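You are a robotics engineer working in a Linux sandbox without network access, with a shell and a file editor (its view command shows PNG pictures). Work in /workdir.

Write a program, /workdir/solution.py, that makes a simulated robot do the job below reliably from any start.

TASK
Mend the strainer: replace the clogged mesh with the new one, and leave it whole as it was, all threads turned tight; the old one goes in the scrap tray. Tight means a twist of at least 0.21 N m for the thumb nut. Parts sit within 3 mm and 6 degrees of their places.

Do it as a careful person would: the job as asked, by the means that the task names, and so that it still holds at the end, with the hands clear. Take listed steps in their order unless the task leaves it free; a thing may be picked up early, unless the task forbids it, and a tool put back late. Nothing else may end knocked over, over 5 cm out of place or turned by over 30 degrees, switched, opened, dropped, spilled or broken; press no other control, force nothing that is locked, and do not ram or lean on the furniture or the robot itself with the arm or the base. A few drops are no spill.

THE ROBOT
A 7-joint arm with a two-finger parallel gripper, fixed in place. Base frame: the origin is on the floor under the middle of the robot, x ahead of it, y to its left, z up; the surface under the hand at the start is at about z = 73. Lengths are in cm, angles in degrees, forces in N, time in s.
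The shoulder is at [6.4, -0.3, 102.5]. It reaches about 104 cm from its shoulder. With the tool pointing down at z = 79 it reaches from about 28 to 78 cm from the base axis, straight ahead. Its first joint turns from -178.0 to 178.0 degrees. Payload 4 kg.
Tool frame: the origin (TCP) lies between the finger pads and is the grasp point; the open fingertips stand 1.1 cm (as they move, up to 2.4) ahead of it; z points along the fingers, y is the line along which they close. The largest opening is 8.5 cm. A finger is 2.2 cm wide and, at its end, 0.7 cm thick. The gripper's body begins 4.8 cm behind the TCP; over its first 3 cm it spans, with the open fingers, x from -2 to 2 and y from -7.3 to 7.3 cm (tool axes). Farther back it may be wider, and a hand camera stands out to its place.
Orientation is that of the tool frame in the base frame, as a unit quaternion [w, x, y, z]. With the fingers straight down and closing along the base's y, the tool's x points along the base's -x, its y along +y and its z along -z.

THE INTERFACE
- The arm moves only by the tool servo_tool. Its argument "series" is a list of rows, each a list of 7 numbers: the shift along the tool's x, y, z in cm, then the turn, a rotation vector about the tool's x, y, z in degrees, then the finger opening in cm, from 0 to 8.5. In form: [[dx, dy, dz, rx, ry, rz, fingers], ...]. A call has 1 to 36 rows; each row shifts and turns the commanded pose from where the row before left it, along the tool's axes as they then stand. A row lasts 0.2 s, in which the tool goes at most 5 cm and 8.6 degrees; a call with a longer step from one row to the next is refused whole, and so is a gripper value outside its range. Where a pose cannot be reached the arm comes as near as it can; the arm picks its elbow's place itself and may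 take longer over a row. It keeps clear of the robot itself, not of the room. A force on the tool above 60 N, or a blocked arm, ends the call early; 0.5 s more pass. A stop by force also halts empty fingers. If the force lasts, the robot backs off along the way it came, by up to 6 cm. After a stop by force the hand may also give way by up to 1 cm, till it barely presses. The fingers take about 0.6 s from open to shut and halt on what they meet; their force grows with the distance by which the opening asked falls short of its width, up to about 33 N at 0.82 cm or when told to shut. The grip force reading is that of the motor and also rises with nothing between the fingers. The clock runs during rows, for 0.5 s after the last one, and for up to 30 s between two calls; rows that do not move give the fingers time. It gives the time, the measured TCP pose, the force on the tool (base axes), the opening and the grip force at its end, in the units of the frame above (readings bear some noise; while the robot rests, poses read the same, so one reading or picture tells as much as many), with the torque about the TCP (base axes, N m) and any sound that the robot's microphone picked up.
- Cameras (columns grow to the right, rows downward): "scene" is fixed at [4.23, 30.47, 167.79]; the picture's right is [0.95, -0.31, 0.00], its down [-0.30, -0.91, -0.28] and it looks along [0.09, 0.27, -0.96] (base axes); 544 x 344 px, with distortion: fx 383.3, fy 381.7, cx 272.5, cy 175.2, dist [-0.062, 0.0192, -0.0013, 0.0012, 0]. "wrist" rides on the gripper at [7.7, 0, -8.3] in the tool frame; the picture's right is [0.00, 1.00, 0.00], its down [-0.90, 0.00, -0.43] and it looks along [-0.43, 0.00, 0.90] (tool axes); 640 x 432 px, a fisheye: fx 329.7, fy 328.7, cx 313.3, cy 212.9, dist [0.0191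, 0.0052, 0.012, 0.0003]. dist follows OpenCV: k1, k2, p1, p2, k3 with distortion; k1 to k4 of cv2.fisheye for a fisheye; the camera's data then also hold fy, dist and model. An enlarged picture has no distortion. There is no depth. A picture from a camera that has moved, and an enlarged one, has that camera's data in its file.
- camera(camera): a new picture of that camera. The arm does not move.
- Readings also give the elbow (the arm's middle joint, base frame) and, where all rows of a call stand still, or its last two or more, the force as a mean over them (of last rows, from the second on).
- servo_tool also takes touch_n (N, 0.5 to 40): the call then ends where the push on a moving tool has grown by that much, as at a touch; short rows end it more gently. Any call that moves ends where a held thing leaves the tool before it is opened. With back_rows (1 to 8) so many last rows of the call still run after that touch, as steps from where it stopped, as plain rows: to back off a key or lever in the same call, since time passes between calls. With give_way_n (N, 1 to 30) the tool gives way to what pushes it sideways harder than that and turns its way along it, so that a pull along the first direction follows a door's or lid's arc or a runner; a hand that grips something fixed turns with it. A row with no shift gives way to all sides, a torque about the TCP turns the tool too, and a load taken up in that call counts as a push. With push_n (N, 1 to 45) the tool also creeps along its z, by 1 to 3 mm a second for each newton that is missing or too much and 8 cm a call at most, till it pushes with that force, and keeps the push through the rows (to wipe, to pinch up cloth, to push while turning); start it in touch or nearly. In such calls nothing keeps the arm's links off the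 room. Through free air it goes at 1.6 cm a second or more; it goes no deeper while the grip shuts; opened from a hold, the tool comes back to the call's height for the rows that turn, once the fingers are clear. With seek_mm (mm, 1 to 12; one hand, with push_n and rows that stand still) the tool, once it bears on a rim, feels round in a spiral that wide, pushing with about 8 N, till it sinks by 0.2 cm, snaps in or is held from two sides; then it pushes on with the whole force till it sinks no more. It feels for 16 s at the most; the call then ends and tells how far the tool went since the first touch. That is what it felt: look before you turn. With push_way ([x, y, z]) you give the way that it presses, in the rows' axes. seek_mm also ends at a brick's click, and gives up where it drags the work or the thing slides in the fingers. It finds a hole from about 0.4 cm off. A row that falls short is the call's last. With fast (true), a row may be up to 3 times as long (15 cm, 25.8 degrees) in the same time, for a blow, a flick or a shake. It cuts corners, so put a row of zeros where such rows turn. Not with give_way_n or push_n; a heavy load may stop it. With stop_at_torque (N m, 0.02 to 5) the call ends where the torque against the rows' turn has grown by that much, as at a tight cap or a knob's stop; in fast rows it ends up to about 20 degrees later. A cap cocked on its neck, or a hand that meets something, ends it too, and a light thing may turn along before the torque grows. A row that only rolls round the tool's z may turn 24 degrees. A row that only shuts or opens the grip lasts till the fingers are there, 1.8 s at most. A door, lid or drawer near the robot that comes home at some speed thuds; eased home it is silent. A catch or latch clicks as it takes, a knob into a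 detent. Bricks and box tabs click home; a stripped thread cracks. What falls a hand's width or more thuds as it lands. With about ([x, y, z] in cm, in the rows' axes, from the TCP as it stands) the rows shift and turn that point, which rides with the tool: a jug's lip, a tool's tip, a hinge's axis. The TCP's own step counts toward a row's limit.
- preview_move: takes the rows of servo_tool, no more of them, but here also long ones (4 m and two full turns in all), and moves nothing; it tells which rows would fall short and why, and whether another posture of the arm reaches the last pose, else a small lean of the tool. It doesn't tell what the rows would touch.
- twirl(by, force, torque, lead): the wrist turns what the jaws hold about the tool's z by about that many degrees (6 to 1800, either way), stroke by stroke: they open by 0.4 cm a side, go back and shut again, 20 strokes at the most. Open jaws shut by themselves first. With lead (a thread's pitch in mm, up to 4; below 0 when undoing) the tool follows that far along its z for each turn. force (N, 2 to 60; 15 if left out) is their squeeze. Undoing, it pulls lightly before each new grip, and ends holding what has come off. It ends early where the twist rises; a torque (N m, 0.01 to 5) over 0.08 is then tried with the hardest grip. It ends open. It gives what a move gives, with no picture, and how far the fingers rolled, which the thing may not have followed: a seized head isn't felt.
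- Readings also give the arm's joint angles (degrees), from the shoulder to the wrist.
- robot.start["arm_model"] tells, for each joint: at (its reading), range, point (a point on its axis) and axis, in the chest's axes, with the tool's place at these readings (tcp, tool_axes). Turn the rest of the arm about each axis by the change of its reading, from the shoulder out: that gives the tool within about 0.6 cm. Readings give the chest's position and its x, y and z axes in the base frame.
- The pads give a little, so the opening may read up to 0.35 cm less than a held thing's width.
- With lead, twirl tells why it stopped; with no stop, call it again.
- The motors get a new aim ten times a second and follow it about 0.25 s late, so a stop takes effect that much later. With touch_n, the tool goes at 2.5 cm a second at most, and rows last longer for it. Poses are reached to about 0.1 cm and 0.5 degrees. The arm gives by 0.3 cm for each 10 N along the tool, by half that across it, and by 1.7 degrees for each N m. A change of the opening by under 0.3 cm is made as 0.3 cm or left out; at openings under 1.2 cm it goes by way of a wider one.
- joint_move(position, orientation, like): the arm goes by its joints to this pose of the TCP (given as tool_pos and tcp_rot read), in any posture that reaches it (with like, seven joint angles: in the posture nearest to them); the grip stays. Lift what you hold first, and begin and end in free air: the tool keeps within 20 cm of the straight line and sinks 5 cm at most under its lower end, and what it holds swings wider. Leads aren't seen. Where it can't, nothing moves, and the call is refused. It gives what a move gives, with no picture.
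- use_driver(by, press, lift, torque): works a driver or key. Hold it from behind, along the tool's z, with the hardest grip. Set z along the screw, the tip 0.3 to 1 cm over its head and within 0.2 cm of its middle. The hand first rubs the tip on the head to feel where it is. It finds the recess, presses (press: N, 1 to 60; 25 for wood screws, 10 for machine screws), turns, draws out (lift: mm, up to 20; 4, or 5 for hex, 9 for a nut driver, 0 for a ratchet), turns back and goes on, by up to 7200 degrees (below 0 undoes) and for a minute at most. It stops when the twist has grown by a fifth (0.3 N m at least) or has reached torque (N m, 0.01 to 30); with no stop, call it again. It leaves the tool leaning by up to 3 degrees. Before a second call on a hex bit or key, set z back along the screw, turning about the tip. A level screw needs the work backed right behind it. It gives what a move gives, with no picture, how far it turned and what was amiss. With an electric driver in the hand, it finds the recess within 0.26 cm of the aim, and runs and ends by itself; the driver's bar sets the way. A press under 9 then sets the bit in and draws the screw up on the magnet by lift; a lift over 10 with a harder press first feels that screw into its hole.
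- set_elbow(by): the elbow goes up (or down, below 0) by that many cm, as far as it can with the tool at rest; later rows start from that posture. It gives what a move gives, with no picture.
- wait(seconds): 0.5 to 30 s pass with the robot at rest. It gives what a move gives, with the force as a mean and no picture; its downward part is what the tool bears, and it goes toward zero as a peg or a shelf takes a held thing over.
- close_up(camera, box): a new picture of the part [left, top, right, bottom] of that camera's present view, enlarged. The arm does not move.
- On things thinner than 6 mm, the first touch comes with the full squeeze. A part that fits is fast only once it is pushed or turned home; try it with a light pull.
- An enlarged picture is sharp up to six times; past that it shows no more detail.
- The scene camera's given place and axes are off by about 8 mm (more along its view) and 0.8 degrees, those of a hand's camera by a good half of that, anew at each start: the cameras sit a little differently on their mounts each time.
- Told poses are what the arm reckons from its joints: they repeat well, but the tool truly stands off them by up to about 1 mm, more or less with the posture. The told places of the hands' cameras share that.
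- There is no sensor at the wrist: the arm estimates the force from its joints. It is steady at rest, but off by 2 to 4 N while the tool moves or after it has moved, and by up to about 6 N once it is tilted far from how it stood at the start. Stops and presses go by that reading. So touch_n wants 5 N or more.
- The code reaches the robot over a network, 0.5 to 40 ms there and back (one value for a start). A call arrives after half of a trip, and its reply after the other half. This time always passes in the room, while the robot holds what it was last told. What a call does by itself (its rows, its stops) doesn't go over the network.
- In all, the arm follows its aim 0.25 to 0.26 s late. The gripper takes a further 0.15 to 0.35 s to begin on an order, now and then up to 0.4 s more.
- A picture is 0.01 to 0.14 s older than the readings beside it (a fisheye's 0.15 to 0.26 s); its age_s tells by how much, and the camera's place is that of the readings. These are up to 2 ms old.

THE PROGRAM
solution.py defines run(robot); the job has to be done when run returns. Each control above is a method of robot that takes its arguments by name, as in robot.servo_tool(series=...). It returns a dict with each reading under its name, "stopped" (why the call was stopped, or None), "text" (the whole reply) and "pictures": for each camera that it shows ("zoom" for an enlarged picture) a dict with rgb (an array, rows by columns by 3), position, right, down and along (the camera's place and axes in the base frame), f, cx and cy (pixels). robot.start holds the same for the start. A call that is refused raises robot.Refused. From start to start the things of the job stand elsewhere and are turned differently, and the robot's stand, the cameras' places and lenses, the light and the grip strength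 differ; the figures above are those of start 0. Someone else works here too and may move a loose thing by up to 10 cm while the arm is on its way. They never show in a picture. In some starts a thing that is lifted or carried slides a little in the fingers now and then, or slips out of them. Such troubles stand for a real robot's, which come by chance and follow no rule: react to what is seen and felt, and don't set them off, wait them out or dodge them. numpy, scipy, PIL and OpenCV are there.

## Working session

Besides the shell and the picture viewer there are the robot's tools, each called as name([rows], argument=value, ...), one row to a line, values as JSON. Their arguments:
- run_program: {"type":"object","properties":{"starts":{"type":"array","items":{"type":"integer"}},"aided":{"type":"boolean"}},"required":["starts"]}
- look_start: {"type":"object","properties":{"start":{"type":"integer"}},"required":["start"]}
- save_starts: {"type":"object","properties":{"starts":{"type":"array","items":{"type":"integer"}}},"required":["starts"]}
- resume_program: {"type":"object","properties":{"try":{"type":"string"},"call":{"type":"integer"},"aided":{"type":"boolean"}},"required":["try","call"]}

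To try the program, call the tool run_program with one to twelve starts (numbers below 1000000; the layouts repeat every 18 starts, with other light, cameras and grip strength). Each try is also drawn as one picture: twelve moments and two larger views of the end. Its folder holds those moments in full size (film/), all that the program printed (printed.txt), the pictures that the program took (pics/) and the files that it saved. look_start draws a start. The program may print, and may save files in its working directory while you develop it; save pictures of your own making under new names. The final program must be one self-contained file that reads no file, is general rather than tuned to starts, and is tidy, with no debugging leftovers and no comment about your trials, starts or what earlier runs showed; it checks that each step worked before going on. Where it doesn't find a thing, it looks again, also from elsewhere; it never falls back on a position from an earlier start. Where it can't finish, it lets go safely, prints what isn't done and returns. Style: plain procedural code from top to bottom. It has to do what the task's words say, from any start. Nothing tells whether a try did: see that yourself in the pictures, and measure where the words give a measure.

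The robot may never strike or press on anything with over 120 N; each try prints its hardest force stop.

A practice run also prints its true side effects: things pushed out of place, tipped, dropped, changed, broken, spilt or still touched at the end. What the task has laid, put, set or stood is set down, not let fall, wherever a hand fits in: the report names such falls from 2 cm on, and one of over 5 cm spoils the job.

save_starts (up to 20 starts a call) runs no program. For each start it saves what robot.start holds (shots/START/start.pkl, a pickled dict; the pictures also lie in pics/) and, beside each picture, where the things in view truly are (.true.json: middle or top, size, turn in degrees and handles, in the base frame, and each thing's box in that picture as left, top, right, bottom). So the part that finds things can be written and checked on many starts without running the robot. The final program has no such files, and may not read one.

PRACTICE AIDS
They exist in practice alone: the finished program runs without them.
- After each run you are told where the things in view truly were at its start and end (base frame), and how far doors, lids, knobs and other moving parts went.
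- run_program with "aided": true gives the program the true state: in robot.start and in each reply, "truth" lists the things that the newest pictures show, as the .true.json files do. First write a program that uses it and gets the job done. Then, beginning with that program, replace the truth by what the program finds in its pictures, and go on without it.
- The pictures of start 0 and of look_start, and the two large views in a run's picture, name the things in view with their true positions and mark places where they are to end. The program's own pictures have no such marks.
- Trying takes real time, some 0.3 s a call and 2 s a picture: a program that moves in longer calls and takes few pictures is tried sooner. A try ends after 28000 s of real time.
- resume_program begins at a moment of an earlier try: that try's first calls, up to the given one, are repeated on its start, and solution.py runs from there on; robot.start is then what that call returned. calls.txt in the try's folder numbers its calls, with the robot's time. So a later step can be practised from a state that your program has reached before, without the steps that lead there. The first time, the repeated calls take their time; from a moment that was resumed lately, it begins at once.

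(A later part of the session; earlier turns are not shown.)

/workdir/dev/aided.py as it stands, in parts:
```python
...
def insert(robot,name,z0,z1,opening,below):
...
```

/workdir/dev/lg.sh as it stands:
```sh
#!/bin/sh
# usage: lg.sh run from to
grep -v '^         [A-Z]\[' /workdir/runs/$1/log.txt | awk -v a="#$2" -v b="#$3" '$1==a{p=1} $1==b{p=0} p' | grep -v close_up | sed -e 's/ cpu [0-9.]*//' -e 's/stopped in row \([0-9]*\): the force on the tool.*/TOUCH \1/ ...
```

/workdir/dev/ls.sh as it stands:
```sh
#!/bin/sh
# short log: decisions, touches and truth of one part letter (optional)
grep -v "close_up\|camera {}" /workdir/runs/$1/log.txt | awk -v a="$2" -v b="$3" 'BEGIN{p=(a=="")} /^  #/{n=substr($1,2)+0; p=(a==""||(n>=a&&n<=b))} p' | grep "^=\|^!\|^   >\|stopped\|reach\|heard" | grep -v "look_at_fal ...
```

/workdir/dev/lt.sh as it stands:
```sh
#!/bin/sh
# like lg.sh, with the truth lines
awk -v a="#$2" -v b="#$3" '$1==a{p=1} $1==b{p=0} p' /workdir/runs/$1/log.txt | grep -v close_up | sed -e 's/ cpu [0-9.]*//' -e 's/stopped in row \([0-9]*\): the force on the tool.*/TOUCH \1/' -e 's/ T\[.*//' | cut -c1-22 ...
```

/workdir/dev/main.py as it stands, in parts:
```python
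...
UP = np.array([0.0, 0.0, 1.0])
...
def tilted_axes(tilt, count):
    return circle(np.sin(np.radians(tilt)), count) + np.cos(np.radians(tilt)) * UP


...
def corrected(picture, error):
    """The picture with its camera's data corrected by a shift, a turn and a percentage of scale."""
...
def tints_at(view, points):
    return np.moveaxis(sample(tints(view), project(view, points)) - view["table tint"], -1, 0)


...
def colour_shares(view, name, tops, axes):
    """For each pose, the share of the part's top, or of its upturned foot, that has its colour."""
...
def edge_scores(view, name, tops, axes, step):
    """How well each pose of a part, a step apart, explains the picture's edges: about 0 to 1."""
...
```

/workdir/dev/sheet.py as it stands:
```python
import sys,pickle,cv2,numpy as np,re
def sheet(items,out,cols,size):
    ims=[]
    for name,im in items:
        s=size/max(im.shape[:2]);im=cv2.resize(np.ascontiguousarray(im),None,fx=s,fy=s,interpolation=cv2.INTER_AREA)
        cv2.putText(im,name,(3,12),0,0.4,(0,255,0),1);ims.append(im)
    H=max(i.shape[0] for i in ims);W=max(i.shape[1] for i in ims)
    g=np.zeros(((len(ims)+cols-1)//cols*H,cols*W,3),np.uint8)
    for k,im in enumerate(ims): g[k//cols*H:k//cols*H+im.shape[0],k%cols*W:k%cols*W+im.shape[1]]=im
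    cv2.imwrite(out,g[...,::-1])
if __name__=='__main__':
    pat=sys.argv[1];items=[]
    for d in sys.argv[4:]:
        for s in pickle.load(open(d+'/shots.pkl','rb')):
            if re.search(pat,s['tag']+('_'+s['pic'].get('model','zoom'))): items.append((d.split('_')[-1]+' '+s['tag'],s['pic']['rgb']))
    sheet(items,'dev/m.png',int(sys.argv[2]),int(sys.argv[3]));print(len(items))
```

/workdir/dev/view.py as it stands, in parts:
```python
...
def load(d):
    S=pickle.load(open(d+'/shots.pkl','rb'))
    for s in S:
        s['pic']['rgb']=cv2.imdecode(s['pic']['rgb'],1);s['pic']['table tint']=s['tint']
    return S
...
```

run_program(starts=[82,83,112,113,114,115,116,117], aided=true)

```text
start 82: the program ran to its end; ended at 556 s after 210 calls; force stops 0; side effects: none; picture: runs/037_start82/film.png
truly, at the start (base frame, cm): new mesh middle [74.1, -9.7, 76.1], turned -147.0 degrees; mesh retainer middle [67.1, -7.0, 83.7], turned -90.0 degrees; strainer cover middle [67.1, -7.0, 80.7], turned -90.0 degrees; thumb nut middle [67.1, -7.0, 86.1], turned -90.0 degrees; clogged mesh middle [67.1, -7.0, 79.9], turned -90.0 degrees; scrap top [58.0, 8.3, 73.4], turned -96.0 degrees
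truly, at the end (base frame, cm): new mesh middle [74.1, -9.7, 76.1], turned -147.0 degrees; mesh retainer middle [67.1, -7.0, 83.7], turned -90.0 degrees; strainer cover middle [104.1, -54.1, 75.8], turned -25.0 degrees; thumb nut middle [51.6, -6.9, 73.8], turned -89.0 degrees; clogged mesh middle [67.1, -7.0, 79.9], turned -90.0 degrees; scrap top [58.0, 8.3, 73.4], turned -96.0 degrees
Stopped: the cover was not found. Not done: take off the cover, take off the retainer, put the clogged mesh in the tray, fit the new mesh, refit the retainer, refit the cover, start the nut on its thread, tighten the nut.
calls 210 the cover slipped out of the fingers #82; DROP; the cover slipped out of the fingers #107; the cover was not found #158; the cover was not found #210

start 83: the program ran to its end; ended at 1243 s after 724 calls; force stops 0; side effects: none; picture: runs/037_start83/film.png
truly, at the start (base frame, cm): new mesh middle [30.0, 49.9, 76.1], turned -180.0 degrees; strainer cover middle [55.9, 39.0, 80.7], turned -45.0 degrees; thumb nut middle [55.9, 39.0, 86.1], turned -45.0 degrees; clogged mesh middle [55.9, 39.0, 79.9], turned -45.0 degrees; scrap top [69.0, 20.9, 73.4], turned -52.0 degrees; scrap tray middle [69.0, 20.9, 74.1], turned -52.0 degrees
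truly, at the end (base frame, cm): new mesh middle [27.5, 53.8, 74.8], turned 55.0 degrees; mesh retainer middle [40.5, 27.4, 73.7], turned -44.0 degrees; strainer cover middle [40.2, 39.2, 77.7], turned 137.0 degrees; thumb nut middle [50.5, 24.4, 73.8], turned -46.0 degrees; clogged mesh middle [69.4, 21.1, 76.5], turned 35.0 degrees; scrap top [69.0, 20.9, 73.4], turned -52.0 degrees; scrap tray middle [69.0, 20.9, 74.1], turned -52.0 degrees
Stopped: the new mesh was not found. Not done: fit the new mesh, refit the retainer, refit the cover, start the nut on its thread, tighten the nut.
calls 724 DROP; heard thud #82; the cover slipped out of the fingers #84; DROP; the old mesh slipped out of the fingers #179; DROP; heard thud #243; the new mesh slipped out of the fingers #245; the new mesh is no longer where it was seen #349; the new mesh was not found #440; the new mesh is no longer where it was seen #533; the new mesh is no longer where it was seen #635; the new mesh was not found #724

start 112: the program ran to its end; ended at 928 s after 300 calls; force stops 0; side effects: none; picture: runs/037_start112/film.png
truly, at the start (base frame, cm): new mesh middle [38.8, 48.7, 76.1], turned 16.0 degrees; strainer cover middle [52.4, 42.5, 80.7], turned -45.0 degrees; thumb nut middle [52.4, 42.5, 86.1], turned -45.0 degrees; clogged mesh middle [52.4, 42.5, 79.9], turned -45.0 degrees; scrap top [62.3, 24.4, 73.4], turned -78.0 degrees; scrap tray middle [62.3, 24.4, 74.1], turned -78.0 degrees
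truly, at the end (base frame, cm): new mesh middle [52.4, 42.6, 79.9], turned 94.0 degrees; strainer cover middle [52.4, 42.6, 80.7], turned -45.0 degrees; thumb nut middle [52.4, 42.5, 86.1], turned 89.0 degrees; clogged mesh middle [62.6, 24.5, 76.5], turned -64.0 degrees; scrap top [62.4, 24.4, 73.4], turned -78.0 degrees; leaflet middle [68.5, 57.8, 86.3], turned -40.0 degrees; scrap tray middle [62.4, 24.4, 74.1], turned -78.0 degrees; neck seal middle [23.4, 65.1, 73.6], turned -45.0 degrees
The strainer is mended.
calls 300 the new mesh is no longer where it was seen #138; DROP; the retainer slipped out of the fingers #177; DROP; heard thud #198; the retainer slipped out of the fingers #200; twist 0.54

start 113: the program ran to its end; ended at 979 s after 322 calls; force stops 0; side effects: none; picture: runs/037_start113/film.png
truly, at the start (base frame, cm): new mesh middle [68.3, -15.7, 76.1], turned 34.0 degrees; mesh retainer middle [62.1, -7.0, 83.7], turned -90.0 degrees; strainer cover middle [62.1, -7.0, 80.7], turned -90.0 degrees; thumb nut middle [62.1, -7.0, 86.1], turned -90.0 degrees; clogged mesh middle [62.1, -7.0, 79.9], turned -90.0 degrees; scrap top [63.6, -30.6, 73.4], turned -93.0 degrees; neck seal middle [57.6, 29.5, 73.6], turned -90.0 degrees; valve ball middle [54.6, 37.0, 74.3], turned -90.0 degrees; ball rest middle [54.6, 37.0, 73.4], turned 90.0 degrees; screw collar middle [64.1, 35.5, 74.8], turned 90.0 degrees; dispenser pot middle [62.1, 49.0, 78.4], turned -90.0 degrees
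truly, at the end (base frame, cm): new mesh middle [62.2, -7.0, 79.9], turned 85.0 degrees; strainer cover middle [62.1, -7.0, 80.7], turned -87.0 degrees; thumb nut middle [62.1, -7.0, 86.1], turned 68.0 degrees; clogged mesh middle [63.5, -30.8, 76.5], turned -111.0 degrees; scrap top [63.6, -30.6, 73.4], turned -93.0 degrees; leaflet middle [86.8, -16.3, 86.3], turned -97.0 degrees; scrap tray middle [63.6, -30.6, 74.1], turned -93.0 degrees; neck seal middle [57.6, 29.5, 73.6], turned -90.0 degrees
The strainer is mended.
calls 322 DROP; the cover slipped out of the fingers #84; DROP; the cover slipped out of the fingers #110; DROP; heard thud #219; the retainer slipped out of the fingers #221; twist 0.62

start 114: the program ran to its end; ended at 1192 s after 427 calls; force stops 0; side effects: none; picture: runs/037_start114/film.png
truly, at the start (base frame, cm): new mesh middle [48.4, 55.6, 76.1], turned 163.0 degrees; strainer cover middle [52.4, 42.5, 80.7], turned -45.0 degrees; thumb nut middle [52.4, 42.5, 86.1], turned -45.0 degrees; clogged mesh middle [52.4, 42.5, 79.9], turned -45.0 degrees; scrap top [64.5, 23.6, 73.4], turned -65.0 degrees
truly, at the end (base frame, cm): new mesh middle [52.4, 42.5, 79.9], turned 143.0 degrees; strainer cover middle [52.4, 42.6, 80.7], turned -30.0 degrees; thumb nut middle [52.4, 42.5, 86.1], turned -79.0 degrees; clogged mesh middle [65.4, 23.4, 76.5], turned -64.0 degrees; scrap top [64.8, 23.2, 73.4], turned -63.0 degrees; leaflet middle [77.1, 54.6, 86.3], turned -53.0 degrees; scrap tray middle [64.8, 23.2, 74.1], turned -63.0 degrees; neck seal middle [23.4, 65.1, 73.6], turned -45.0 degrees
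The strainer is mended.
calls 427 DROP; heard thud #164; the retainer slipped out of the fingers #166; DROP; the cover slipped out of the fingers #212; DROP; heard thud #272; the cover slipped out of the fingers #274; dragged; something is in the way of gripping the cover #307; twist 0.49

start 115: the program ran to its end; ended at 1139 s after 397 calls; force stops 0; side effects: none; picture: runs/037_start115/film.png
truly, at the start (base frame, cm): new mesh middle [50.7, 47.2, 76.1], turned 129.0 degrees; strainer cover middle [59.5, 42.5, 80.7], turned -45.0 degrees; thumb nut middle [59.5, 42.5, 86.1], turned -45.0 degrees; clogged mesh middle [59.5, 42.5, 79.9], turned -45.0 degrees; scrap top [70.6, 30.6, 73.4], turned -7.0 degrees; scrap tray middle [70.6, 30.6, 74.1], turned -7.0 degrees
truly, at the end (base frame, cm): new mesh middle [59.5, 42.5, 79.9], turned 140.0 degrees; strainer cover middle [59.4, 42.5, 80.7], turned 180.0 degrees; thumb nut middle [59.5, 42.5, 86.1], turned -146.0 degrees; clogged mesh middle [70.5, 30.4, 76.5], turned -58.0 degrees; scrap top [70.6, 30.7, 73.4], turned -7.0 degrees; scrap tray middle [70.6, 30.7, 74.1], turned -7.0 degrees; leaflet middle [80.7, 54.0, 86.3], turned -45.0 degrees; neck seal middle [30.5, 65.1, 73.6], turned -45.0 degrees
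The strainer is mended.
calls 397 DROP; the cover slipped out of the fingers #84; DROP; the new mesh slipped out of the fingers #199; DROP; the new mesh slipped out of the fingers #262; twist 0.42

start 116: the program ran to its end; ended at 1173 s after 409 calls; force stops 0; side effects: none; picture: runs/037_start116/film.png
truly, at the start (base frame, cm): new mesh middle [67.4, -25.7, 76.1], turned -158.0 degrees; strainer cover middle [62.1, -7.0, 80.7], turned -90.0 degrees; thumb nut middle [62.1, -7.0, 86.1], turned -90.0 degrees; clogged mesh middle [62.1, -7.0, 79.9], turned -90.0 degrees; scrap top [62.2, 12.8, 73.4], turned -128.0 degrees; neck seal middle [57.6, 29.5, 73.6], turned -90.0 degrees; scrap tray middle [62.2, 12.8, 74.1], turned -128.0 degrees; valve ball middle [54.6, 37.0, 74.3], turned -90.0 degrees; ball rest middle [54.6, 37.0, 73.4], turned 90.0 degrees; screw collar middle [64.1, 35.5, 74.8], turned 90.0 degrees
truly, at the end (base frame, cm): new mesh middle [62.1, -7.0, 79.9], turned 51.0 degrees; strainer cover middle [62.2, -6.9, 80.7], turned -30.0 degrees; thumb nut middle [62.1, -7.0, 86.1], turned 42.0 degrees; clogged mesh middle [62.8, 13.3, 76.5], turned -100.0 degrees; scrap top [62.2, 12.8, 73.4], turned -128.0 degrees; leaflet middle [85.8, -16.3, 86.3], turned -92.0 degrees; scrap tray middle [62.2, 12.8, 74.1], turned -128.0 degrees; neck seal middle [57.6, 29.5, 73.6], turned -90.0 degrees
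The strainer is mended.
calls 409 DROP; heard thud #143; the new mesh slipped out of the fingers #145; DROP; the new mesh slipped out of the fingers #200; DROP; the cover slipped out of the fingers #302; twist 0.68

start 117: the program ran to its end; ended at 1282 s after 456 calls; force stops 0; side effects: none; picture: runs/037_start117/film.png
truly, at the start (base frame, cm): new mesh middle [12.7, -62.7, 76.1], turned -162.0 degrees; strainer cover middle [28.4, -59.5, 80.7], turned -135.0 degrees; thumb nut middle [28.4, -59.5, 86.1], turned -135.0 degrees; clogged mesh middle [28.4, -59.5, 79.9], turned -135.0 degrees; scrap top [16.4, -76.5, 73.4], turned -131.0 degrees
truly, at the end (base frame, cm): new mesh middle [28.4, -59.5, 79.9], turned -105.0 degrees; strainer cover middle [28.4, -59.5, 80.7], turned -173.0 degrees; thumb nut middle [28.4, -59.5, 86.1], turned -21.0 degrees; clogged mesh middle [16.1, -76.7, 76.5], turned -133.0 degrees; scrap top [16.4, -76.5, 73.4], turned -131.0 degrees; leaflet middle [37.0, -84.7, 86.3], turned -134.0 degrees; scrap tray middle [16.4, -76.5, 74.1], turned -131.0 degrees; neck seal middle [51.0, -30.5, 73.6], turned -135.0 degrees
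The strainer is mended.
calls 456 DROP; the cover slipped out of the fingers #187; dragged; something is in the way of gripping the cover #218; dragged; something is in the way of gripping the cover #250; DROP; the cover slipped out of the fingers #275; dragged; something is in the way of gripping the cover #317; DROP; the cover slipped out of the fingers #373; twist 0.44
```

```bash
cd /workdir && sh dev/ls.sh 037_start83 225 445 | cut -c1-170 | head -150
```

```text
   > fit_part old mesh top [69.41 20.98 79.53] axis [ 0. -0.  1.] sup 0.86 col 1.00 err [ 0.01 -0.12 -0.07]
   > find_tray [69.2  20.94 73.4 ]
===== refit new mesh
   > likely_places new mesh [[30.0, 49.6], [23.2, 60.9], [41.0, 39.9], [18.7, 40.9], [25.5, 38.1]]
   > fit_part new mesh top [29.91 49.67 79.05] axis [-0. -0.  1.] sup 0.69 col 1.00 err [-0.09 -0.33 -0.15]
   > choose_turn new mesh roll 75 lean 0
   > fit_part new mesh top [30.02 49.94 79.15] axis [-0.  0.  1.] sup 0.95 col 1.00 err [ 0.02 -0.06 -0.05]
   > note_hold hold [-0.07 -0.   -0.21] upright -0
   > clearing_lifts [10.]
   > choose_turn new mesh roll 0 lean -0
   > clearing_lifts [10.  10.9 11.8 12.7 13.6 16.8 16.8 16.8 17.2 18.1 20.7 20.7 20.7]
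  #243 servo {'n': 35} t 685.6 [55.95, 39.06, 93.79] F [-0.1, 0.8, -1.2] tz 0.06 gap 3.99 0.0 q [25, 55, -38, 47, 31, 86, -14]  {'heard': 'thud'}
!!!!! setback the new mesh slipped out of the fingers
===== refit new mesh
   > likely_feet new mesh [[55.4, 38.9, 76.0], [29.7, 52.1, 73.0], [45.4, 2.7, 73.0], [17.5, 36.1, 73.0], [22.0, 62.1, 73.0], [14.5, 35.6, 73.0], [20.0, 63.6, 73.0], [26.
   > look_at_fallen new mesh foot [55.22 38.76 79.02] axis [-0.02 -0.12  0.99] sup 0.77
   > look_at_fallen new mesh foot [55.19 38.42 79.18] axis [-0.01 -0.01  1.  ] sup 0.77
   > look_at_fallen new mesh foot [55.19 38.43 79.14] axis [-0.01 -0.01  1.  ] sup 0.77
   > look_at_fallen new mesh foot [45.95  2.52 73.  ] axis [ 0.96 -0.26  0.11] sup 0.52
   > look_at_fallen new mesh foot [16.1  35.78 73.  ] axis [-0.07  0.99  0.13] sup 0.54
   > likely_feet new mesh [[21.3, 61.7, 73.0], [19.8, 63.7, 73.0], [26.4, 71.9, 73.0], [0.8, 30.7, 73.0], [9.8, -13.3, 73.0], [-0.7, -2.3, 73.0]]
   > likely_feet new mesh [[55.4, 39.9, 76.0], [52.9, 39.4, 76.0], [73.4, 48.6, 73.0], [34.0, 6.7, 73.0], [21.1, 62.5, 73.0], [26.9, 71.2, 73.0], [19.7, 64.3, 73.0], [1.6
   > look_at_fallen new mesh foot [21.18 62.6  75.38] axis [ 0.26 -0.38  0.89] sup 0.65
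   > look_at_fallen new mesh foot [22.27 61.16 76.8 ] axis [-0.   -0.03  1.  ] sup 0.55
   > look_at_fallen new mesh foot [ 1.47 34.77 73.  ] axis [-0.43  0.9   0.12] sup 0.51
   > likely_feet new mesh [[54.2, 39.8, 73.0], [55.9, 35.9, 76.0], [50.5, 24.4, 73.0], [63.2, 61.3, 73.0], [25.2, 14.3, 73.0], [20.2, 61.8, 73.0], [19.2, 17.8, 73.0], [36
   > look_at_fallen new mesh foot [55.25 39.19 73.  ] axis [0.65 0.67 0.36] sup 0.55
   > look_at_fallen new mesh foot [56.26 37.69 75.31] axis [-0.   -0.48  0.88] sup 0.54
   > likely_feet new mesh [[55.4, 38.4, 76.0], [18.6, 39.8, 73.0], [24.8, 14.5, 73.0], [22.8, 63.0, 73.0], [40.8, -0.5, 73.0], [20.3, 64.0, 73.0], [26.0, 71.3, 73.0]]
   > look_at_fallen new mesh foot [56.2  39.16 79.15] axis [0. 0. 1.] sup 0.69
   > look_at_fallen new mesh foot [56.2  39.16 79.2 ] axis [0. 0. 1.] sup 0.69
   > look_at_fallen new mesh foot [56.25 38.69 76.8 ] axis [0.7  0.71 0.03] sup 0.53
   > look_at_fallen new mesh foot [24.93 14.78 73.  ] axis [ 0.68 -0.73 -0.01] sup 0.57
   > likely_feet new mesh [[56.9, 38.3, 73.0], [38.4, 27.3, 73.0], [18.9, 64.3, 73.0], [-13.1, 24.8, 73.0], [-13.1, 14.3, 73.0]]
   > look_at_fallen new mesh foot [18.1  62.58 76.8 ] axis [-0.09 -0.24  0.97] sup 0.69
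   > look_at_fallen new mesh foot [-12.95  25.76  73.  ] axis [-0.75  0.65  0.13] sup 0.55
   > likely_feet new mesh [[19.2, 15.3, 73.0], [46.3, -19.5, 73.0], [19.7, -9.7, 73.0], [32.4, -24.2, 73.0], [27.7, -25.2, 73.0], [42.2, -31.7, 73.0], [25.2, -26.2, 73.0]
   > look_at_fallen new mesh foot [19.44 14.58 73.  ] axis [-0.03  1.   -0.02] sup 0.50
   > look_at_fallen new mesh foot [54.15 39.84 78.44] axis [-0.2   0.19  0.96] sup 0.64
   > look_at_fallen new mesh foot [16.9  64.22 76.8 ] axis [-0.26 -0.08  0.96] sup 0.73
   > choose_turn new mesh roll 116 lean -20
   > choose_turn new mesh roll 104 lean -20
   > choose_turn new mesh roll 128 lean -20
   > choose_turn new mesh roll 91 lean -20
   > choose_turn new mesh roll 141 lean -20
   > choose_turn new mesh roll 116 lean -20
!!!!! setback the new mesh is no longer where it was seen
===== refit new mesh
   > likely_feet new mesh [[55.4, 38.9, 76.0], [17.5, 36.1, 73.0], [45.4, 1.6, 73.0], [22.0, 62.1, 73.0], [13.5, 34.3, 73.0], [19.9, 64.0, 73.0], [26.1, 71.4, 73.0], [47.
   > look_at_fallen new mesh foot [55.5  38.33 79.  ] axis [-0.13  0.02  0.99] sup 0.77
   > look_at_fallen new mesh foot [55.11 38.38 80.16] axis [-0.01 -0.01  1.  ] sup 0.71
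   > look_at_fallen new mesh foot [55.15 38.4  79.11] axis [-0.01 -0.01  1.  ] sup 0.76
   > look_at_fallen new mesh foot [46.07  3.32 73.  ] axis [ 0.96 -0.27  0.12] sup 0.50
   > likely_feet new mesh [[52.4, 35.8, 73.0], [21.3, 61.7, 73.0], [19.8, 63.7, 73.0], [26.4, 71.8, 73.0], [0.3, 30.7, 73.0], [34.8, -15.3, 73.0], [9.8, -13.3, 73.0]]
   > likely_feet new mesh [[56.1, 38.5, 73.0], [53.4, 39.4, 76.0], [34.0, 6.7, 73.0], [21.1, 62.5, 73.0], [26.9, 71.1, 73.0], [19.7, 64.3, 73.0], [0.6, 33.5, 73.0], [-1.9
   > look_at_fallen new mesh foot [54.82 38.06 73.  ] axis [ 0.62 -0.61  0.49] sup 0.59
   > look_at_fallen new mesh foot [55.24 39.31 74.7 ] axis [-0.7  -0.7  -0.13] sup 0.50
   > look_at_fallen new mesh foot [21.15 62.66 75.45] axis [ 0.28 -0.4   0.88] sup 0.61
   > look_at_fallen new mesh foot [22.26 61.19 76.8 ] axis [ 0.01 -0.03  1.  ] sup 0.56
   > look_at_fallen new mesh foot [ 1.56 34.35 73.  ] axis [-0.43  0.9   0.11] sup 0.51
   > look_at_fallen new mesh foot [-0.09 33.54 73.  ] axis [-0.43  0.9   0.11] sup 0.52
   > likely_feet new mesh [[55.2, 39.3, 73.0], [55.9, 35.9, 76.0], [50.5, 24.4, 73.0], [63.2, 61.8, 73.0], [24.7, 13.8, 73.0], [20.0, 61.8, 73.0], [36.1, -19.3, 73.0], [2
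   > look_at_fallen new mesh foot [55.32 38.49 73.  ] axis [-0.64  0.63  0.44] sup 0.53
   > likely_feet new mesh [[55.3, 38.5, 73.0], [49.5, 1.9, 73.0], [17.9, 39.1, 73.0], [24.8, 14.5, 73.0], [22.8, 63.0, 73.0], [40.8, -1.0, 73.0], [20.3, 64.0, 73.0], [26.
   > look_at_fallen new mesh foot [56.2  39.17 79.15] axis [0. 0. 1.] sup 0.69
   > look_at_fallen new mesh foot [56.21 39.18 79.22] axis [-0. -0.  1.] sup 0.69
   > look_at_fallen new mesh foot [24.97 14.85 73.  ] axis [ 0.68 -0.73 -0.01] sup 0.52
   > look_at_fallen new mesh foot [26.97 59.56 76.8 ] axis [ 0.01 -0.01  1.  ] sup 0.52
   > likely_feet new mesh [[53.4, 38.9, 76.0], [38.4, 27.3, 73.0], [18.9, 64.3, 73.0], [-13.1, 24.8, 73.0], [-13.1, 14.3, 73.0], [-15.8, 21.8, 73.0]]
   > look_at_fallen new mesh foot [18.1  62.64 76.8 ] axis [-0.09 -0.24  0.97] sup 0.73
   > look_at_fallen new mesh foot [-13.02  25.71  73.  ] axis [-0.75  0.65  0.13] sup 0.55
   > likely_feet new mesh [[41.4, 36.3, 73.0], [19.2, 15.3, 73.0], [46.4, -19.5, 73.0], [19.7, -9.7, 73.0], [28.7, -24.7, 73.0], [26.2, -25.7, 73.0], [42.2, -31.7, 73.0],
   > look_at_fallen new mesh foot [19.68 -9.38 73.  ] axis [-0.02 -1.   -0.04] sup 0.50
   > look_at_fallen new mesh foot [54.21 39.74 78.34] axis [-0.19  0.21  0.96] sup 0.63
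   > look_at_fallen new mesh foot [56.2  36.95 78.37] axis [ 0.16 -0.23  0.96] sup 0.65
!!!!! setback the new mesh was not found
===== refit new mesh
   > likely_feet new mesh [[55.4, 38.6, 73.0], [17.0, 36.1, 73.0], [22.0, 62.1, 73.0], [39.0, 0.1, 73.0], [13.5, 35.6, 73.0], [20.0, 64.1, 73.0], [26.1, 71.5, 73.0]]
   > look_at_fallen new mesh foot [55.16 38.41 79.14] axis [-0.01 -0.01  1.  ] sup 0.77
   > look_at_fallen new mesh foot [55.13 38.37 80.15] axis [-0.01 -0.    1.  ] sup 0.71
   > look_at_fallen new mesh foot [54.45 40.01 74.58] axis [-0.7  -0.71 -0.03] sup 0.60
   > look_at_fallen new mesh foot [15.61 35.83 73.  ] axis [-0.07  0.99  0.11] sup 0.51
```

```bash
cd /workdir && sh dev/lt.sh 037_start82 76 110 | cut -c1-230 | head -90
```

```text
  #76 servo {'n': 3} t 321.8 [67.07, -7.07, 89.36] F [-0.6, 0.1, 1.8] tz 0.09 gap 7.84 0.1 q [-5, 48, 3, 60, -3, 71, 2]  
         N[51.6,-6.9,73.8]/-89.0/0 C[67.1,-7.0,80.7]/-90.0/0 O[67.1,-7.0,79.9]/-90.0/0 M[74.1,-9.7,76.1]/-147.0/0
   > fit_part cover top [67.09 -6.96 85.27] axis [0. 0. 1.] sup 0.89 col 1.00 err [-0.01  0.04 -0.11]
  #78 servo {'n': 3} t 323.1 [67.16, -6.95, 88.13] F [1.3, 0.8, 0.5] tz 0.01 gap 7.84 0.1 q [-5, 49, 3, 61, -3, 70, 2]  
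  #79 servo {'touch_n': 7, 'n': 26} t 328.8 [67.14, -6.98, 84.93] F [-2.7, 2.6, 0.8] tz 0.24 gap 7.84 0.0 q [-5, 51, 4, 63, -3, 66, 2]  
  #80 servo {'n': 2} t 330.8 [67.14, -6.98, 84.93] F [-1.6, 0.9, -0.5] tz 0.2 gap 5.57 31.9 q [-5, 51, 4, 63, -3, 66, 2]  
   > note_hold hold [-0.03 -0.   -0.38] upright -0
   > clearing_lifts [23.7]
  #81 servo {'n': 12} t 332.1 [67.18, -6.98, 89.62] F [0.2, 0.6, -1.3] tz 0.07 gap 0.16 0.0 q [-5, 49, 4, 59, -3, 72, 2] stopped in row 5: the held thing left the tool; the commanded pose is now t 
         N[51.6,-6.9,73.8]/-89.0/0 C[67.1,-7.0,80.7]/-87.0/0 O[67.1,-7.0,79.9]/-90.0/0 M[74.1,-9.7,76.1]/-147.0/0
  #82 wait {'seconds': 2} t 334.7 [67.15, -6.97, 89.62] F [0.6, 0.5, -0.3] tz 0.03 gap 0.0 25.7 q [-5, 49, 4, 59, -3, 72, 2]  
!!!!! setback the cover slipped out of the fingers
===== lay_aside cover
  #83 servo {'n': 3} t 335.8 [67.17, -7.04, 91.98] F [0.0, 0.6, 0.0] tz 0.14 gap 0.0 26.1 q [-5, 48, 4, 57, -3, 75, 1]  
  #84 servo {'n': 4} t 337.1 [67.13, -7.02, 96.96] F [-2.1, 3.9, -0.4] tz -0.08 gap 8.51 0.1 q [-5, 36, 3, 70, -2, 61, 2]  
  #85 servo {'n': 7} t 339.0 [57.18, -5.94, 110.94] F [-0.1, 3.1, 0.6] tz -0.07 gap 8.51 0.1 q [-5, 19, 3, 73, -2, 76, 2]  
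  #86 camera {}
   > likely_feet cover [[67.1, -7.0, 76.0], [64.6, -7.5, 83.0], [74.7, -6.0, 73.0], [74.2, -3.5, 73.0], [74.7, -9.5, 73.0]]
         N[51.6,-6.9,73.8]/-89.0/0 C[67.1,-7.0,80.7]/-87.0/0 R[67.1,-7.0,83.7]/-90.0/0 O[67.1,-7.0,79.9]/-90.0/0 M[74.1,-9.7,76.1]/-147.0/0
   > look_at_fallen cover foot [67.07 -7.02 75.96] axis [0.   0.01 1.  ] sup 0.88
   > look_at_fallen cover foot [67.06 -7.05 75.96] axis [0.01 0.01 1.  ] sup 0.90
   > look_at_fallen cover foot [67.06 -7.03 75.96] axis [0.01 0.01 1.  ] sup 0.89
   > look_at_fallen cover foot [66.41 -6.84 82.03] axis [ 0.    0.01 -1.  ] sup 0.43
   > look_at_fallen cover foot [75.4  -5.54 72.96] axis [-0.02  0.01 -1.  ] sup 0.00
   > look_at_fallen cover foot [73.51 -3.42 72.96] axis [ 0.    0.01 -1.  ] sup 0.00
  #93 servo {'n': 6} t 351.4 [58.98, 6.64, 110.94] F [0.9, 2.5, 0.1] tz 0.01 gap 8.51 0.1 q [6, 22, -2, 69, 1, 77, -1]  
  #94 camera {}
   > look_at_fallen cover foot [67.14 -7.12 75.96] axis [0.   0.01 1.  ] sup 0.83
   > choose_turn cover roll 0 lean 0
  #96 servo {'touch_n': 12, 'n': 36} t 361.1 [64.94, -3.41, 97.64] F [-1.2, 1.0, -1.2] tz 0.06 gap 7.84 0.1 q [-3, 39, 2, 63, -1, 75, 2]  
  #97 servo {'touch_n': 12, 'n': 13} t 364.2 [67.11, -7.01, 92.88] F [0.5, 0.5, -1.3] tz 0.11 gap 7.84 0.0 q [-6, 47, 3, 56, -2, 77, 2]  
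  #98 servo {'touch_n': 12, 'n': 7} t 366.1 [67.1, -7.11, 89.79] F [-0.8, 1.6, 1.0] tz 0.08 gap 7.84 0.0 q [-6, 49, 3, 59, -2, 72, 2]  
  #99 servo {'n': 3} t 367.2 [67.25, -7.07, 89.4] F [0.4, -0.4, 0.0] tz 0.01 gap 7.84 0.0 q [-5, 49, 3, 59, -2, 72, 1]  
         N[51.6,-6.9,73.8]/-89.0/0 C[67.1,-7.0,80.7]/-87.0/0 O[67.1,-7.0,79.9]/-90.0/0 M[74.1,-9.7,76.1]/-147.0/0
   > fit_part cover top [67.08 -6.96 85.26] axis [0. 0. 1.] sup 0.90 col 1.00 err [-0.02  0.04 -0.12]
  #101 servo {'n': 3} t 368.5 [67.05, -6.96, 88.18] F [-0.7, 2.5, -1.2] tz 0.09 gap 7.84 0.1 q [-6, 49, 2, 61, -2, 70, 1]  
  #102 servo {'touch_n': 7, 'n': 26} t 374.2 [67.02, -6.95, 85.01] F [0.1, 2.3, 1.5] tz 0.14 gap 7.84 0.1 q [-5, 51, 3, 63, -2, 66, 1]  
  #103 servo {'n': 2} t 376.0 [67.04, -6.95, 85.04] F [-1.3, 2.4, 1.1] tz 0.06 gap 5.52 31.3 q [-5, 51, 3, 63, -2, 66, 1]  
   > note_hold hold [ 0.07  0.   -0.27] upright -0
   > clearing_lifts [23.8]
  #104 servo {'n': 12} t 378.9 [67.05, -6.96, 96.7] F [-1.1, -0.6, -0.9] tz 0.07 gap 5.52 31.0 q [-5, 46, 3, 51, -2, 83, 1]  
         N[51.6,-6.9,73.8]/-89.0/0 C[67.1,-7.0,92.3]/-87.0/0 O[67.1,-7.0,79.9]/-90.0/0 M[74.1,-9.7,76.1]/-147.0/0
   > free_spot [ 56.28 -18.15  72.96]
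   > choose_turn cover roll 0 lean -0
   > clearing_lifts [23.8 23.8 23.8 23.8 23.8 22.  18.2 17.2 16.3 15.4 14.4 13.5 12.6]
@@@@@ drop cover
  #105 servo {'n': 23} t 384.2 [58.13, -16.28, 87.37] F [-1.4, 2.9, 0.8] tz 0.09 gap 5.96 0.1 q [-15, 41, 5, 80, -4, 60, 3]  
         N[51.6,-6.9,73.8]/-89.0/0 C[86.4,-38.4,75.8]/140.0/90 O[67.1,-7.0,79.9]/-90.0/0 M[74.1,-9.7,76.1]/-147.0/0
  #106 servo {'n': 2} t 385.8 [58.13, -16.28, 87.36] F [-1.4, 2.9, 1.0] tz 0.09 gap 0.0 24.8 q [-15, 41, 5, 80, -4, 60, 3]  
         N[51.6,-6.9,73.8]/-89.0/0 C[104.1,-54.1,75.8]/-25.0/90 O[67.1,-7.0,79.9]/-90.0/0 M[74.1,-9.7,76.1]/-147.0/0
  #107 wait {'seconds': 2} t 388.3 [58.13, -16.28, 87.36] F [-1.3, 2.7, 0.9] tz 0.12 gap 0.0 25.4 q [-15, 41, 5, 80, -4, 60, 3]  
!!!!! setback the cover slipped out of the fingers
===== lay_aside cover
  #108 servo {'n': 4} t 389.6 [58.14, -16.29, 91.96] F [-0.9, 3.4, 0.7] tz 0.14 gap 0.0 25.2 q [-14, 38, 5, 76, -3, 66, 3]  
  #109 servo {'n': 4} t 390.9 [58.1, -16.31, 96.99] F [-1.6, 2.3, 0.4] tz 0.05 gap 8.51 0.0 q [-14, 27, 5, 87, -3, 54, 3]  
```

```bash
cd /workdir && sh dev/lt.sh 037_start83 238 262 | cut -c1-230 | head -60; cat dev/view.py | head -30; ls runs/037_start83/pics | sed -n 1,400p | grep -n "wrist" | head -40 | tr '\n' ' '
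```

```text
   > fit_part new mesh top [30.02 49.94 79.15] axis [-0.  0.  1.] sup 0.95 col 1.00 err [ 0.02 -0.06 -0.05]
  #239 servo {'n': 3} t 669.1 [29.99, 49.96, 81.96] F [1.1, -0.7, -0.5] tz 0.12 gap 6.04 0.0 q [37, 59, -56, 79, 50, 68, 41]  
  #240 servo {'touch_n': 7, 'n': 25} t 674.6 [29.97, 50.02, 78.98] F [0.8, 0.5, -1.0] tz 0.12 gap 6.04 0.1 q [38, 61, -54, 81, 52, 64, 39]  
  #241 servo {'n': 2} t 676.1 [29.96, 50.02, 78.99] F [0.6, 0.3, -1.2] tz 0.12 gap 3.46 17.8 q [38, 61, -54, 81, 52, 64, 39]  
         N[50.5,24.4,73.8]/-46.0/0 C[40.2,39.2,77.7]/136.0/0 R[40.5,27.4,73.7]/-44.0/0 O[69.4,21.1,76.5]/35.0/0 M[30.0,50.0,76.1]/-179.0/0
   > note_hold hold [-0.07 -0.   -0.21] upright -0
   > clearing_lifts [10.]
  #242 servo {'n': 6} t 677.9 [30.03, 49.96, 83.02] F [2.2, -0.9, -1.1] tz -0.02 gap 3.46 17.2 q [37, 59, -57, 78, 50, 69, 41]  
         N[50.5,24.4,73.8]/-46.0/0 C[40.2,39.2,77.7]/136.0/0 R[40.5,27.4,73.7]/-44.0/0 O[69.4,21.1,76.5]/35.0/0 M[30.0,49.9,80.1]/-179.0/1
   > choose_turn new mesh roll 0 lean -0
   > clearing_lifts [10.  10.9 11.8 12.7 13.6 16.8 16.8 16.8 17.2 18.1 20.7 20.7 20.7]
@@@@@ drop new mesh
  #243 servo {'n': 35} t 685.6 [55.95, 39.06, 93.79] F [-0.1, 0.8, -1.2] tz 0.06 gap 3.99 0.0 q [25, 55, -38, 47, 31, 86, -14]  {'heard': 'thud'}
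         N[50.5,24.4,73.8]/-46.0/0 C[40.2,39.2,77.7]/137.0/0 R[40.5,27.4,73.7]/-44.0/0 O[69.4,21.1,76.5]/35.0/0 M[27.5,53.8,74.8]/55.0/90
  #244 servo {'n': 2} t 686.9 [55.95, 39.06, 93.79] F [0.0, 0.8, -1.2] tz 0.06 gap 3.2 0.0 q [25, 55, -38, 47, 31, 86, -14]  
  #245 wait {'seconds': 2} t 689.4 [55.95, 39.07, 93.79] F [0.0, 0.8, -1.2] tz 0.07 gap 3.2 0.1 q [25, 55, -38, 47, 31, 86, -14]  
!!!!! setback the new mesh slipped out of the fingers
===== refit new mesh
  #246 servo {'n': 4} t 690.8 [55.92, 38.97, 97.01] F [2.8, -1.3, -0.8] tz 0.08 gap 8.51 0.1 q [19, 45, -40, 64, 32, 68, -19]  
  #247 servo {'n': 7} t 692.7 [48.14, 32.92, 111.01] F [1.7, 0.5, -0.4] tz 0.03 gap 8.51 0.0 q [12, 28, -46, 67, 23, 81, -16]  
  #248 camera {}
   > likely_feet new mesh [[55.4, 38.9, 76.0], [29.7, 52.1, 73.0], [45.4, 2.7, 73.0], [17.5, 36.1, 73.0], [22.0, 62.1, 73.0], [14.5, 35.6, 73.0], [20.0, 63.6, 73.0], [26.1, 71.4, 73.0], [11.9, 32.7, 73.0]]
   > look_at_fallen new mesh foot [55.22 38.76 79.02] axis [-0.02 -0.12  0.99] sup 0.77
   > look_at_fallen new mesh foot [55.19 38.42 79.18] axis [-0.01 -0.01  1.  ] sup 0.77
   > look_at_fallen new mesh foot [55.19 38.43 79.14] axis [-0.01 -0.01  1.  ] sup 0.77
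   > look_at_fallen new mesh foot [28.09 53.06 73.  ] axis [-0. -0.  1.] sup 0.37
   > look_at_fallen new mesh foot [45.95  2.52 73.  ] axis [ 0.96 -0.26  0.11] sup 0.52
   > look_at_fallen new mesh foot [18.35 35.93 73.  ] axis [-0.08  0.99  0.11] sup 0.48
   > look_at_fallen new mesh foot [24.63 59.86 75.  ] axis [ 0.02 -0.01  1.  ] sup 0.49
   > look_at_fallen new mesh foot [16.1  35.78 73.  ] axis [-0.07  0.99  0.13] sup 0.54
   > look_at_fallen new mesh foot [21.59 62.14 73.  ] axis [ 0.55 -0.42  0.72] sup 0.46
   > look_at_fallen new mesh foot [27.89 69.95 73.  ] axis [ 0.39 -0.59  0.71] sup 0.41
   > look_at_fallen new mesh foot [11.14 34.28 73.  ] axis [ 0.22 -0.97 -0.08] sup 0.42
  #260 servo {'n': 7} t 705.5 [35.38, 23.11, 110.96] F [1.1, 0.5, -0.5] tz 0.04 gap 8.51 0.1 q [-11, 1, -50, 95, 1, 72, -1]  
  #261 camera {}
   > likely_feet new mesh [[21.3, 61.7, 73.0], [19.8, 63.7, 73.0], [26.4, 71.9, 73.0], [0.8, 30.7, 73.0], [9.8, -13.3, 73.0], [-0.7, -2.3, 73.0]]
import sys,pickle,cv2,numpy as np,re
sys.path.insert(0,'dev')
from sheet import sheet
def load(d):
    S=pickle.load(open(d+'/shots.pkl','rb'))
    for s in S:
        s['pic']['rgb']=cv2.imdecode(s['pic']['rgb'],1);s['pic']['table tint']=s['tint']
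    return S
if __name__=='__main__':
    items=[]
    for d in sys.argv[4:]:
        for s in load(d):
            if re.search(sys.argv[1],s['tag']+'_'+s['pic'].get('model','zoom')): items.append((d.split('start')[-1]+' '+s['tag'],s['pic']['rgb']))
    sheet(items,'dev/m.png',int(sys.argv[2]),int(sys.argv[3]));print(len(items))
3:000_wrist.json 4:000_wrist.png 5:005_wrist.json 6:005_wrist.png 21:031_wrist.json 22:031_wrist.png 25:034_wrist.json 26:034_wrist.png 33:086_wrist.json 34:086_wrist.png 39:103_wrist.json 40:103_wrist.png 55:113_wrist.json 56:113_wrist.png 61:136_wrist.json 62:136_wrist.png 77:146_wrist.json 78:146_wrist.png 87:168_wrist.json 88:168_wrist.png 97:188_wrist.json 98:188_wrist.png 99:190_wrist.json 100:190_wrist.png 105:207_wrist.json 106:207_wrist.png 107:209_wrist.json 108:209_wrist.png 129:222_wrist.json 130:222_wrist.png 133:225_wrist.json 134:225_wrist.png 153:236_wrist.json 154:236_wrist.png 163:258_wrist.json 164:258_wrist.png 165:260_wrist.json 166:260_wrist.png 171:276_wrist.json 172:276_wrist.png 
```

```bash
cd /workdir && python dev/view.py '^(248|261|2[6-9][0-9]|3[0-3][0-9]) .*fisheye' 3 640 runs/037_start83
```

```text
9
```

View /workdir/dev/m.png

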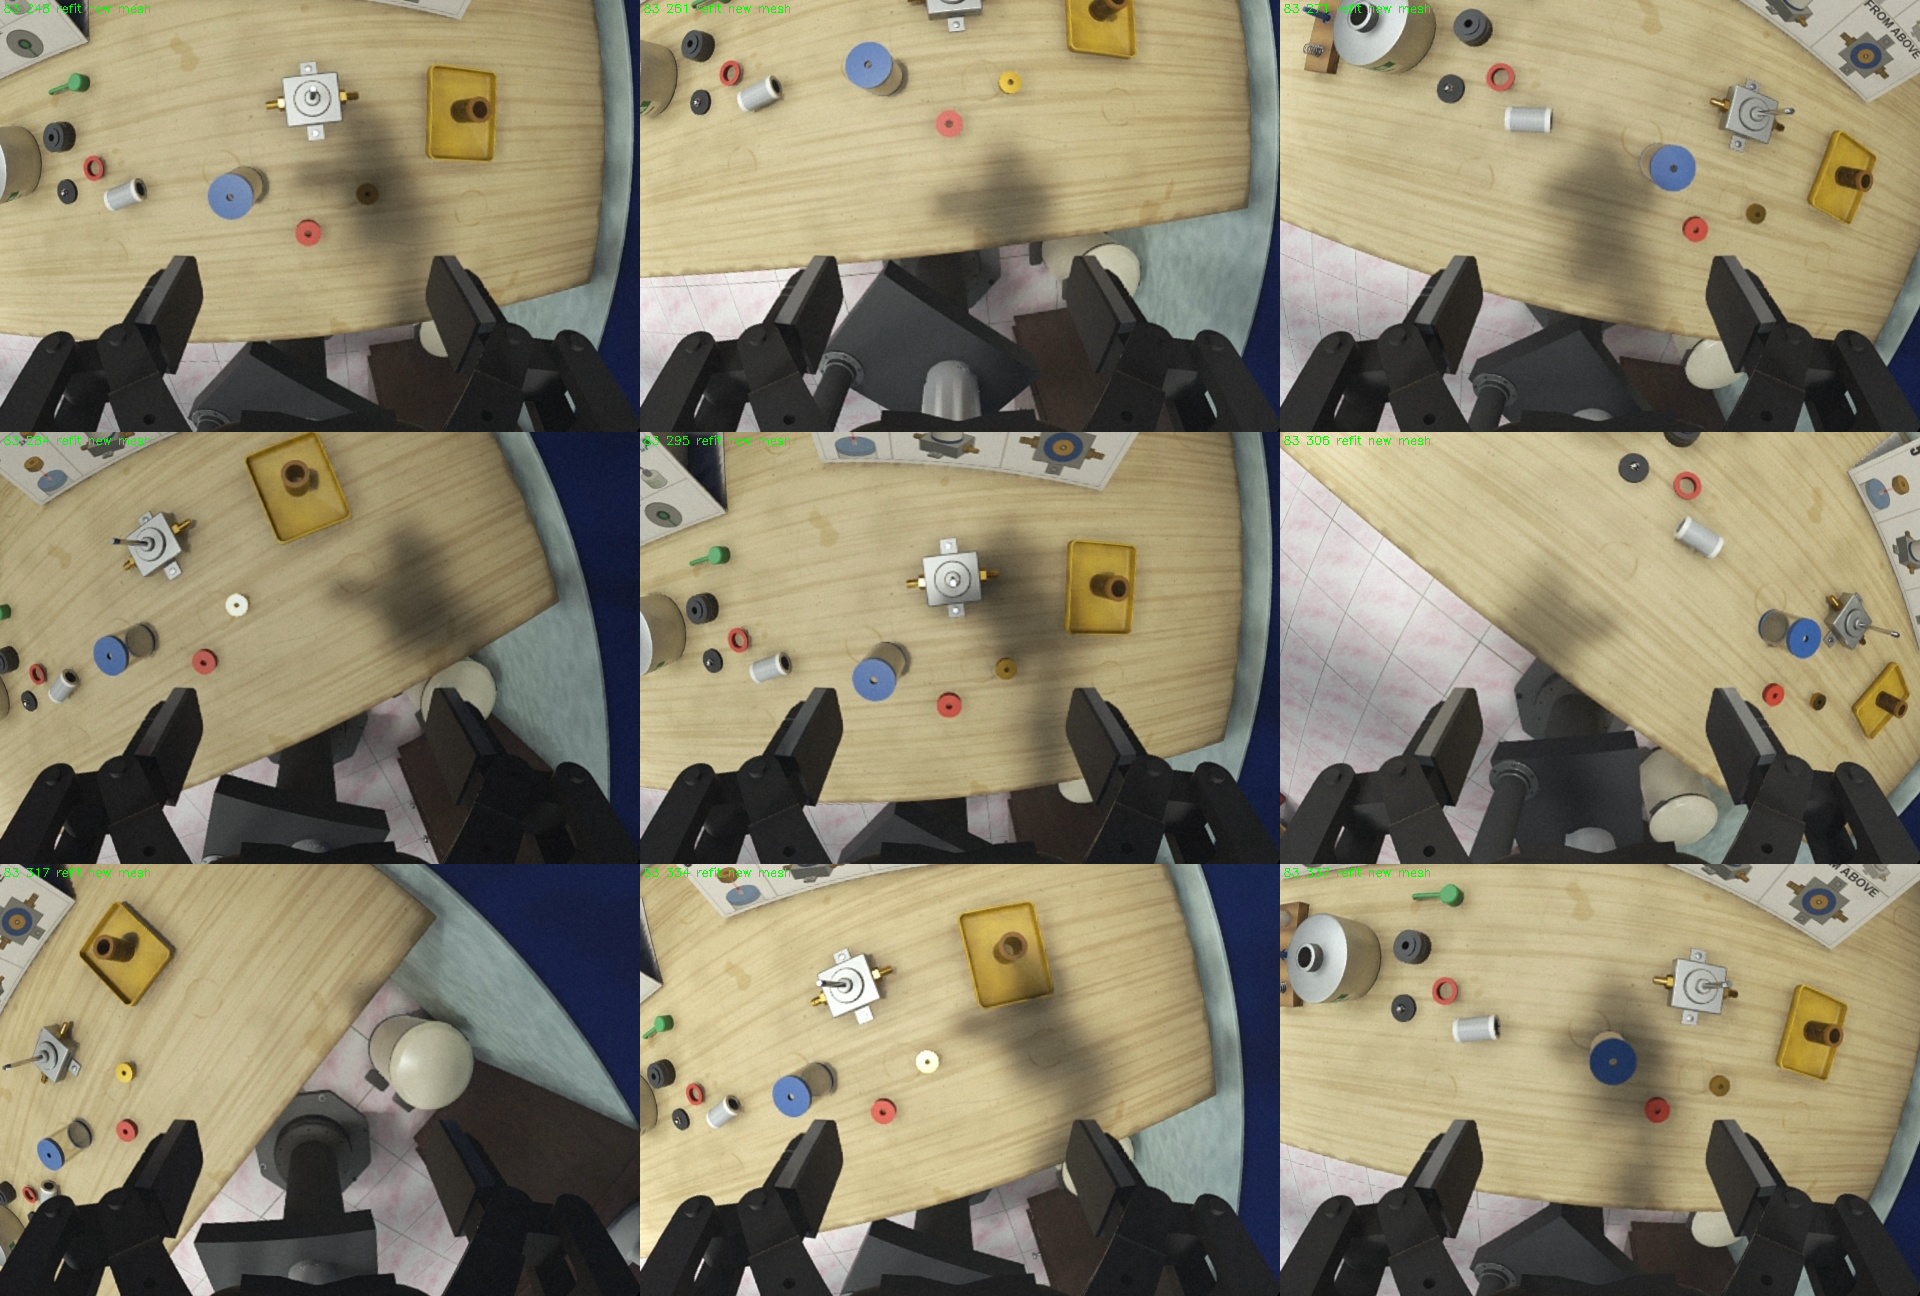

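```bash
cd /workdir && cat > dev/t_83.py <<'E'
import sys; sys.path.insert(0,'dev')
from view import load
from main import *
np.set_printoptions(precision=2,suppress=True,linewidth=200)
S=load('runs/037_start83')
for s in S:
    n=int(s['tag'].split()[0])
    if s['pic'].get('model')=='fisheye' and 240<n<345:
        v=corrected(s['pic'],s['err']); v['table tint']=s['tint']
        mid=np.array([27.5,53.8,74.8])
        ax=tilted_axes(90,36)
        tops=mid+3.1*ax
        sc=edge_scores(v,'new mesh',tops,ax,0.5); b=sc.argmax()
        print(n,s['tint'],'score %.2f'%sc[b],ax[b],'share',colour_shares(v,'new mesh',tops[b:b+1],ax[b:b+1]), colour_shares(v,'new mesh',(mid-3.1*ax[b])[None],-ax[b:b+1]))
        print(tints_at(v,mid+np.linspace(-2.8,2.8,9)[:,None]*ax[b]+UP*1.0))
E
python dev/t_83.py
```

```text
248 [ 0.07 -0.25  0.  ] score 0.59 [ 0.77 -0.64  0.  ] share [0.67] [0.83]
[[-0.09 -0.1  -0.1  -0.1  -0.1  -0.1  -0.1  -0.09 -0.06]
 [ 0.22  0.24  0.24  0.24  0.23  0.24  0.24  0.22  0.18]
 [ 5.39  5.3   5.3   5.3   5.29  5.29  5.29  5.4   5.17]]
261 [ 0.07 -0.25  0.  ] score 0.66 [ 0.77 -0.64  0.  ] share [0.58] [0.75]
[[-0.1  -0.09 -0.1  -0.1  -0.09 -0.1  -0.1  -0.09 -0.04]
 [ 0.22  0.24  0.24  0.24  0.24  0.24  0.24  0.23  0.17]
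 [ 5.42  5.36  5.36  5.37  5.37  5.36  5.36  5.49  5.08]]
271 [ 0.07 -0.25  0.  ] score 0.54 [ 0.87 -0.5   0.  ] share [1.] [1.]
[[-0.09 -0.1  -0.1  -0.1  -0.1  -0.1  -0.09 -0.09 -0.08]
 [ 0.22  0.23  0.23  0.24  0.23  0.23  0.23  0.24  0.22]
 [ 5.46  5.32  5.33  5.33  5.33  5.33  5.33  5.34  5.46]]
284 [ 0.07 -0.25  0.  ] score 0.49 [ 0.77 -0.64  0.  ] share [0.58] [0.67]
[[-0.07 -0.1  -0.1  -0.1  -0.11 -0.11 -0.1  -0.07 -0.05]
 [ 0.19  0.24  0.25  0.24  0.23  0.23  0.22  0.23  0.17]
 [ 5.28  5.17  5.18  5.18  5.19  5.19  5.2   5.3   5.07]]
295 [ 0.07 -0.25  0.  ] score 0.54 [ 0.87 -0.5   0.  ] share [0.58] [1.]
[[-0.09 -0.08 -0.09 -0.1  -0.09 -0.1  -0.1  -0.09 -0.06]
 [ 0.21  0.24  0.23  0.22  0.24  0.23  0.24  0.22  0.19]
 [ 5.4   5.29  5.3   5.31  5.29  5.29  5.29  5.37  5.26]]
306 [ 0.07 -0.25  0.  ] score 0.46 [ 0.87 -0.5   0.  ] share [1.] [1.]
[[-0.08 -0.09 -0.09 -0.09 -0.1  -0.09 -0.1  -0.08 -0.07]
 [ 0.23  0.23  0.23  0.24  0.22  0.24  0.23  0.24  0.22]
 [ 5.48  5.33  5.34  5.33  5.33  5.32  5.32  5.31  5.48]]
317 [ 0.07 -0.25  0.  ] score 0.36 [ 0.77 -0.64  0.  ] share [0.33] [0.67]
[[-0.05 -0.07 -0.07 -0.07 -0.08 -0.09 -0.08 -0.06 -0.04]
 [ 0.11  0.16  0.18  0.2   0.21  0.22  0.22  0.2   0.15]
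 [ 4.42  4.92  5.2   5.26  5.28  5.29  5.31  5.39  5.07]]
334 [ 0.07 -0.25  0.  ] score 0.50 [ 0.77 -0.64  0.  ] share [0.67] [0.67]
[[-0.08 -0.1  -0.1  -0.1  -0.1  -0.09 -0.09 -0.08 -0.05]
 [ 0.2   0.24  0.23  0.22  0.24  0.24  0.25  0.24  0.18]
 [ 5.48  5.39  5.41  5.42  5.41  5.4   5.4   5.51  5.27]]
337 [ 0.07 -0.25  0.  ] score 0.58 [ 0.87 -0.5   0.  ] share [0.75] [1.]
[[-0.08 -0.1  -0.1  -0.1  -0.09 -0.1  -0.1  -0.1  -0.08]
 [ 0.23  0.24  0.24  0.24  0.23  0.23  0.23  0.23  0.22]
 [ 5.46  5.32  5.33  5.34  5.35  5.34  5.35  5.38  5.42]]
340 [ 0.07 -0.25  0.  ] score 0.50 [ 0.87 -0.5   0.  ] share [1.] [1.]
[[-0.08 -0.1  -0.1  -0.1  -0.1  -0.11 -0.1  -0.11 -0.08]
 [ 0.21  0.24  0.24  0.24  0.24  0.25  0.25  0.23  0.22]
 [ 5.36  5.13  5.09  5.04  5.01  4.96  4.93  4.92  5.14]]
343 [ 0.07 -0.25  0.  ] score 0.47 [-0.77  0.64  0.  ] share [1.] [0.83]
[[-0.08 -0.1  -0.1  -0.1  -0.1  -0.1  -0.1  -0.1  -0.07]
 [ 0.22  0.24  0.24  0.23  0.23  0.24  0.24  0.23  0.21]
 [ 5.43  5.26  5.25  5.28  5.28  5.28  5.27  5.32  5.41]]
```

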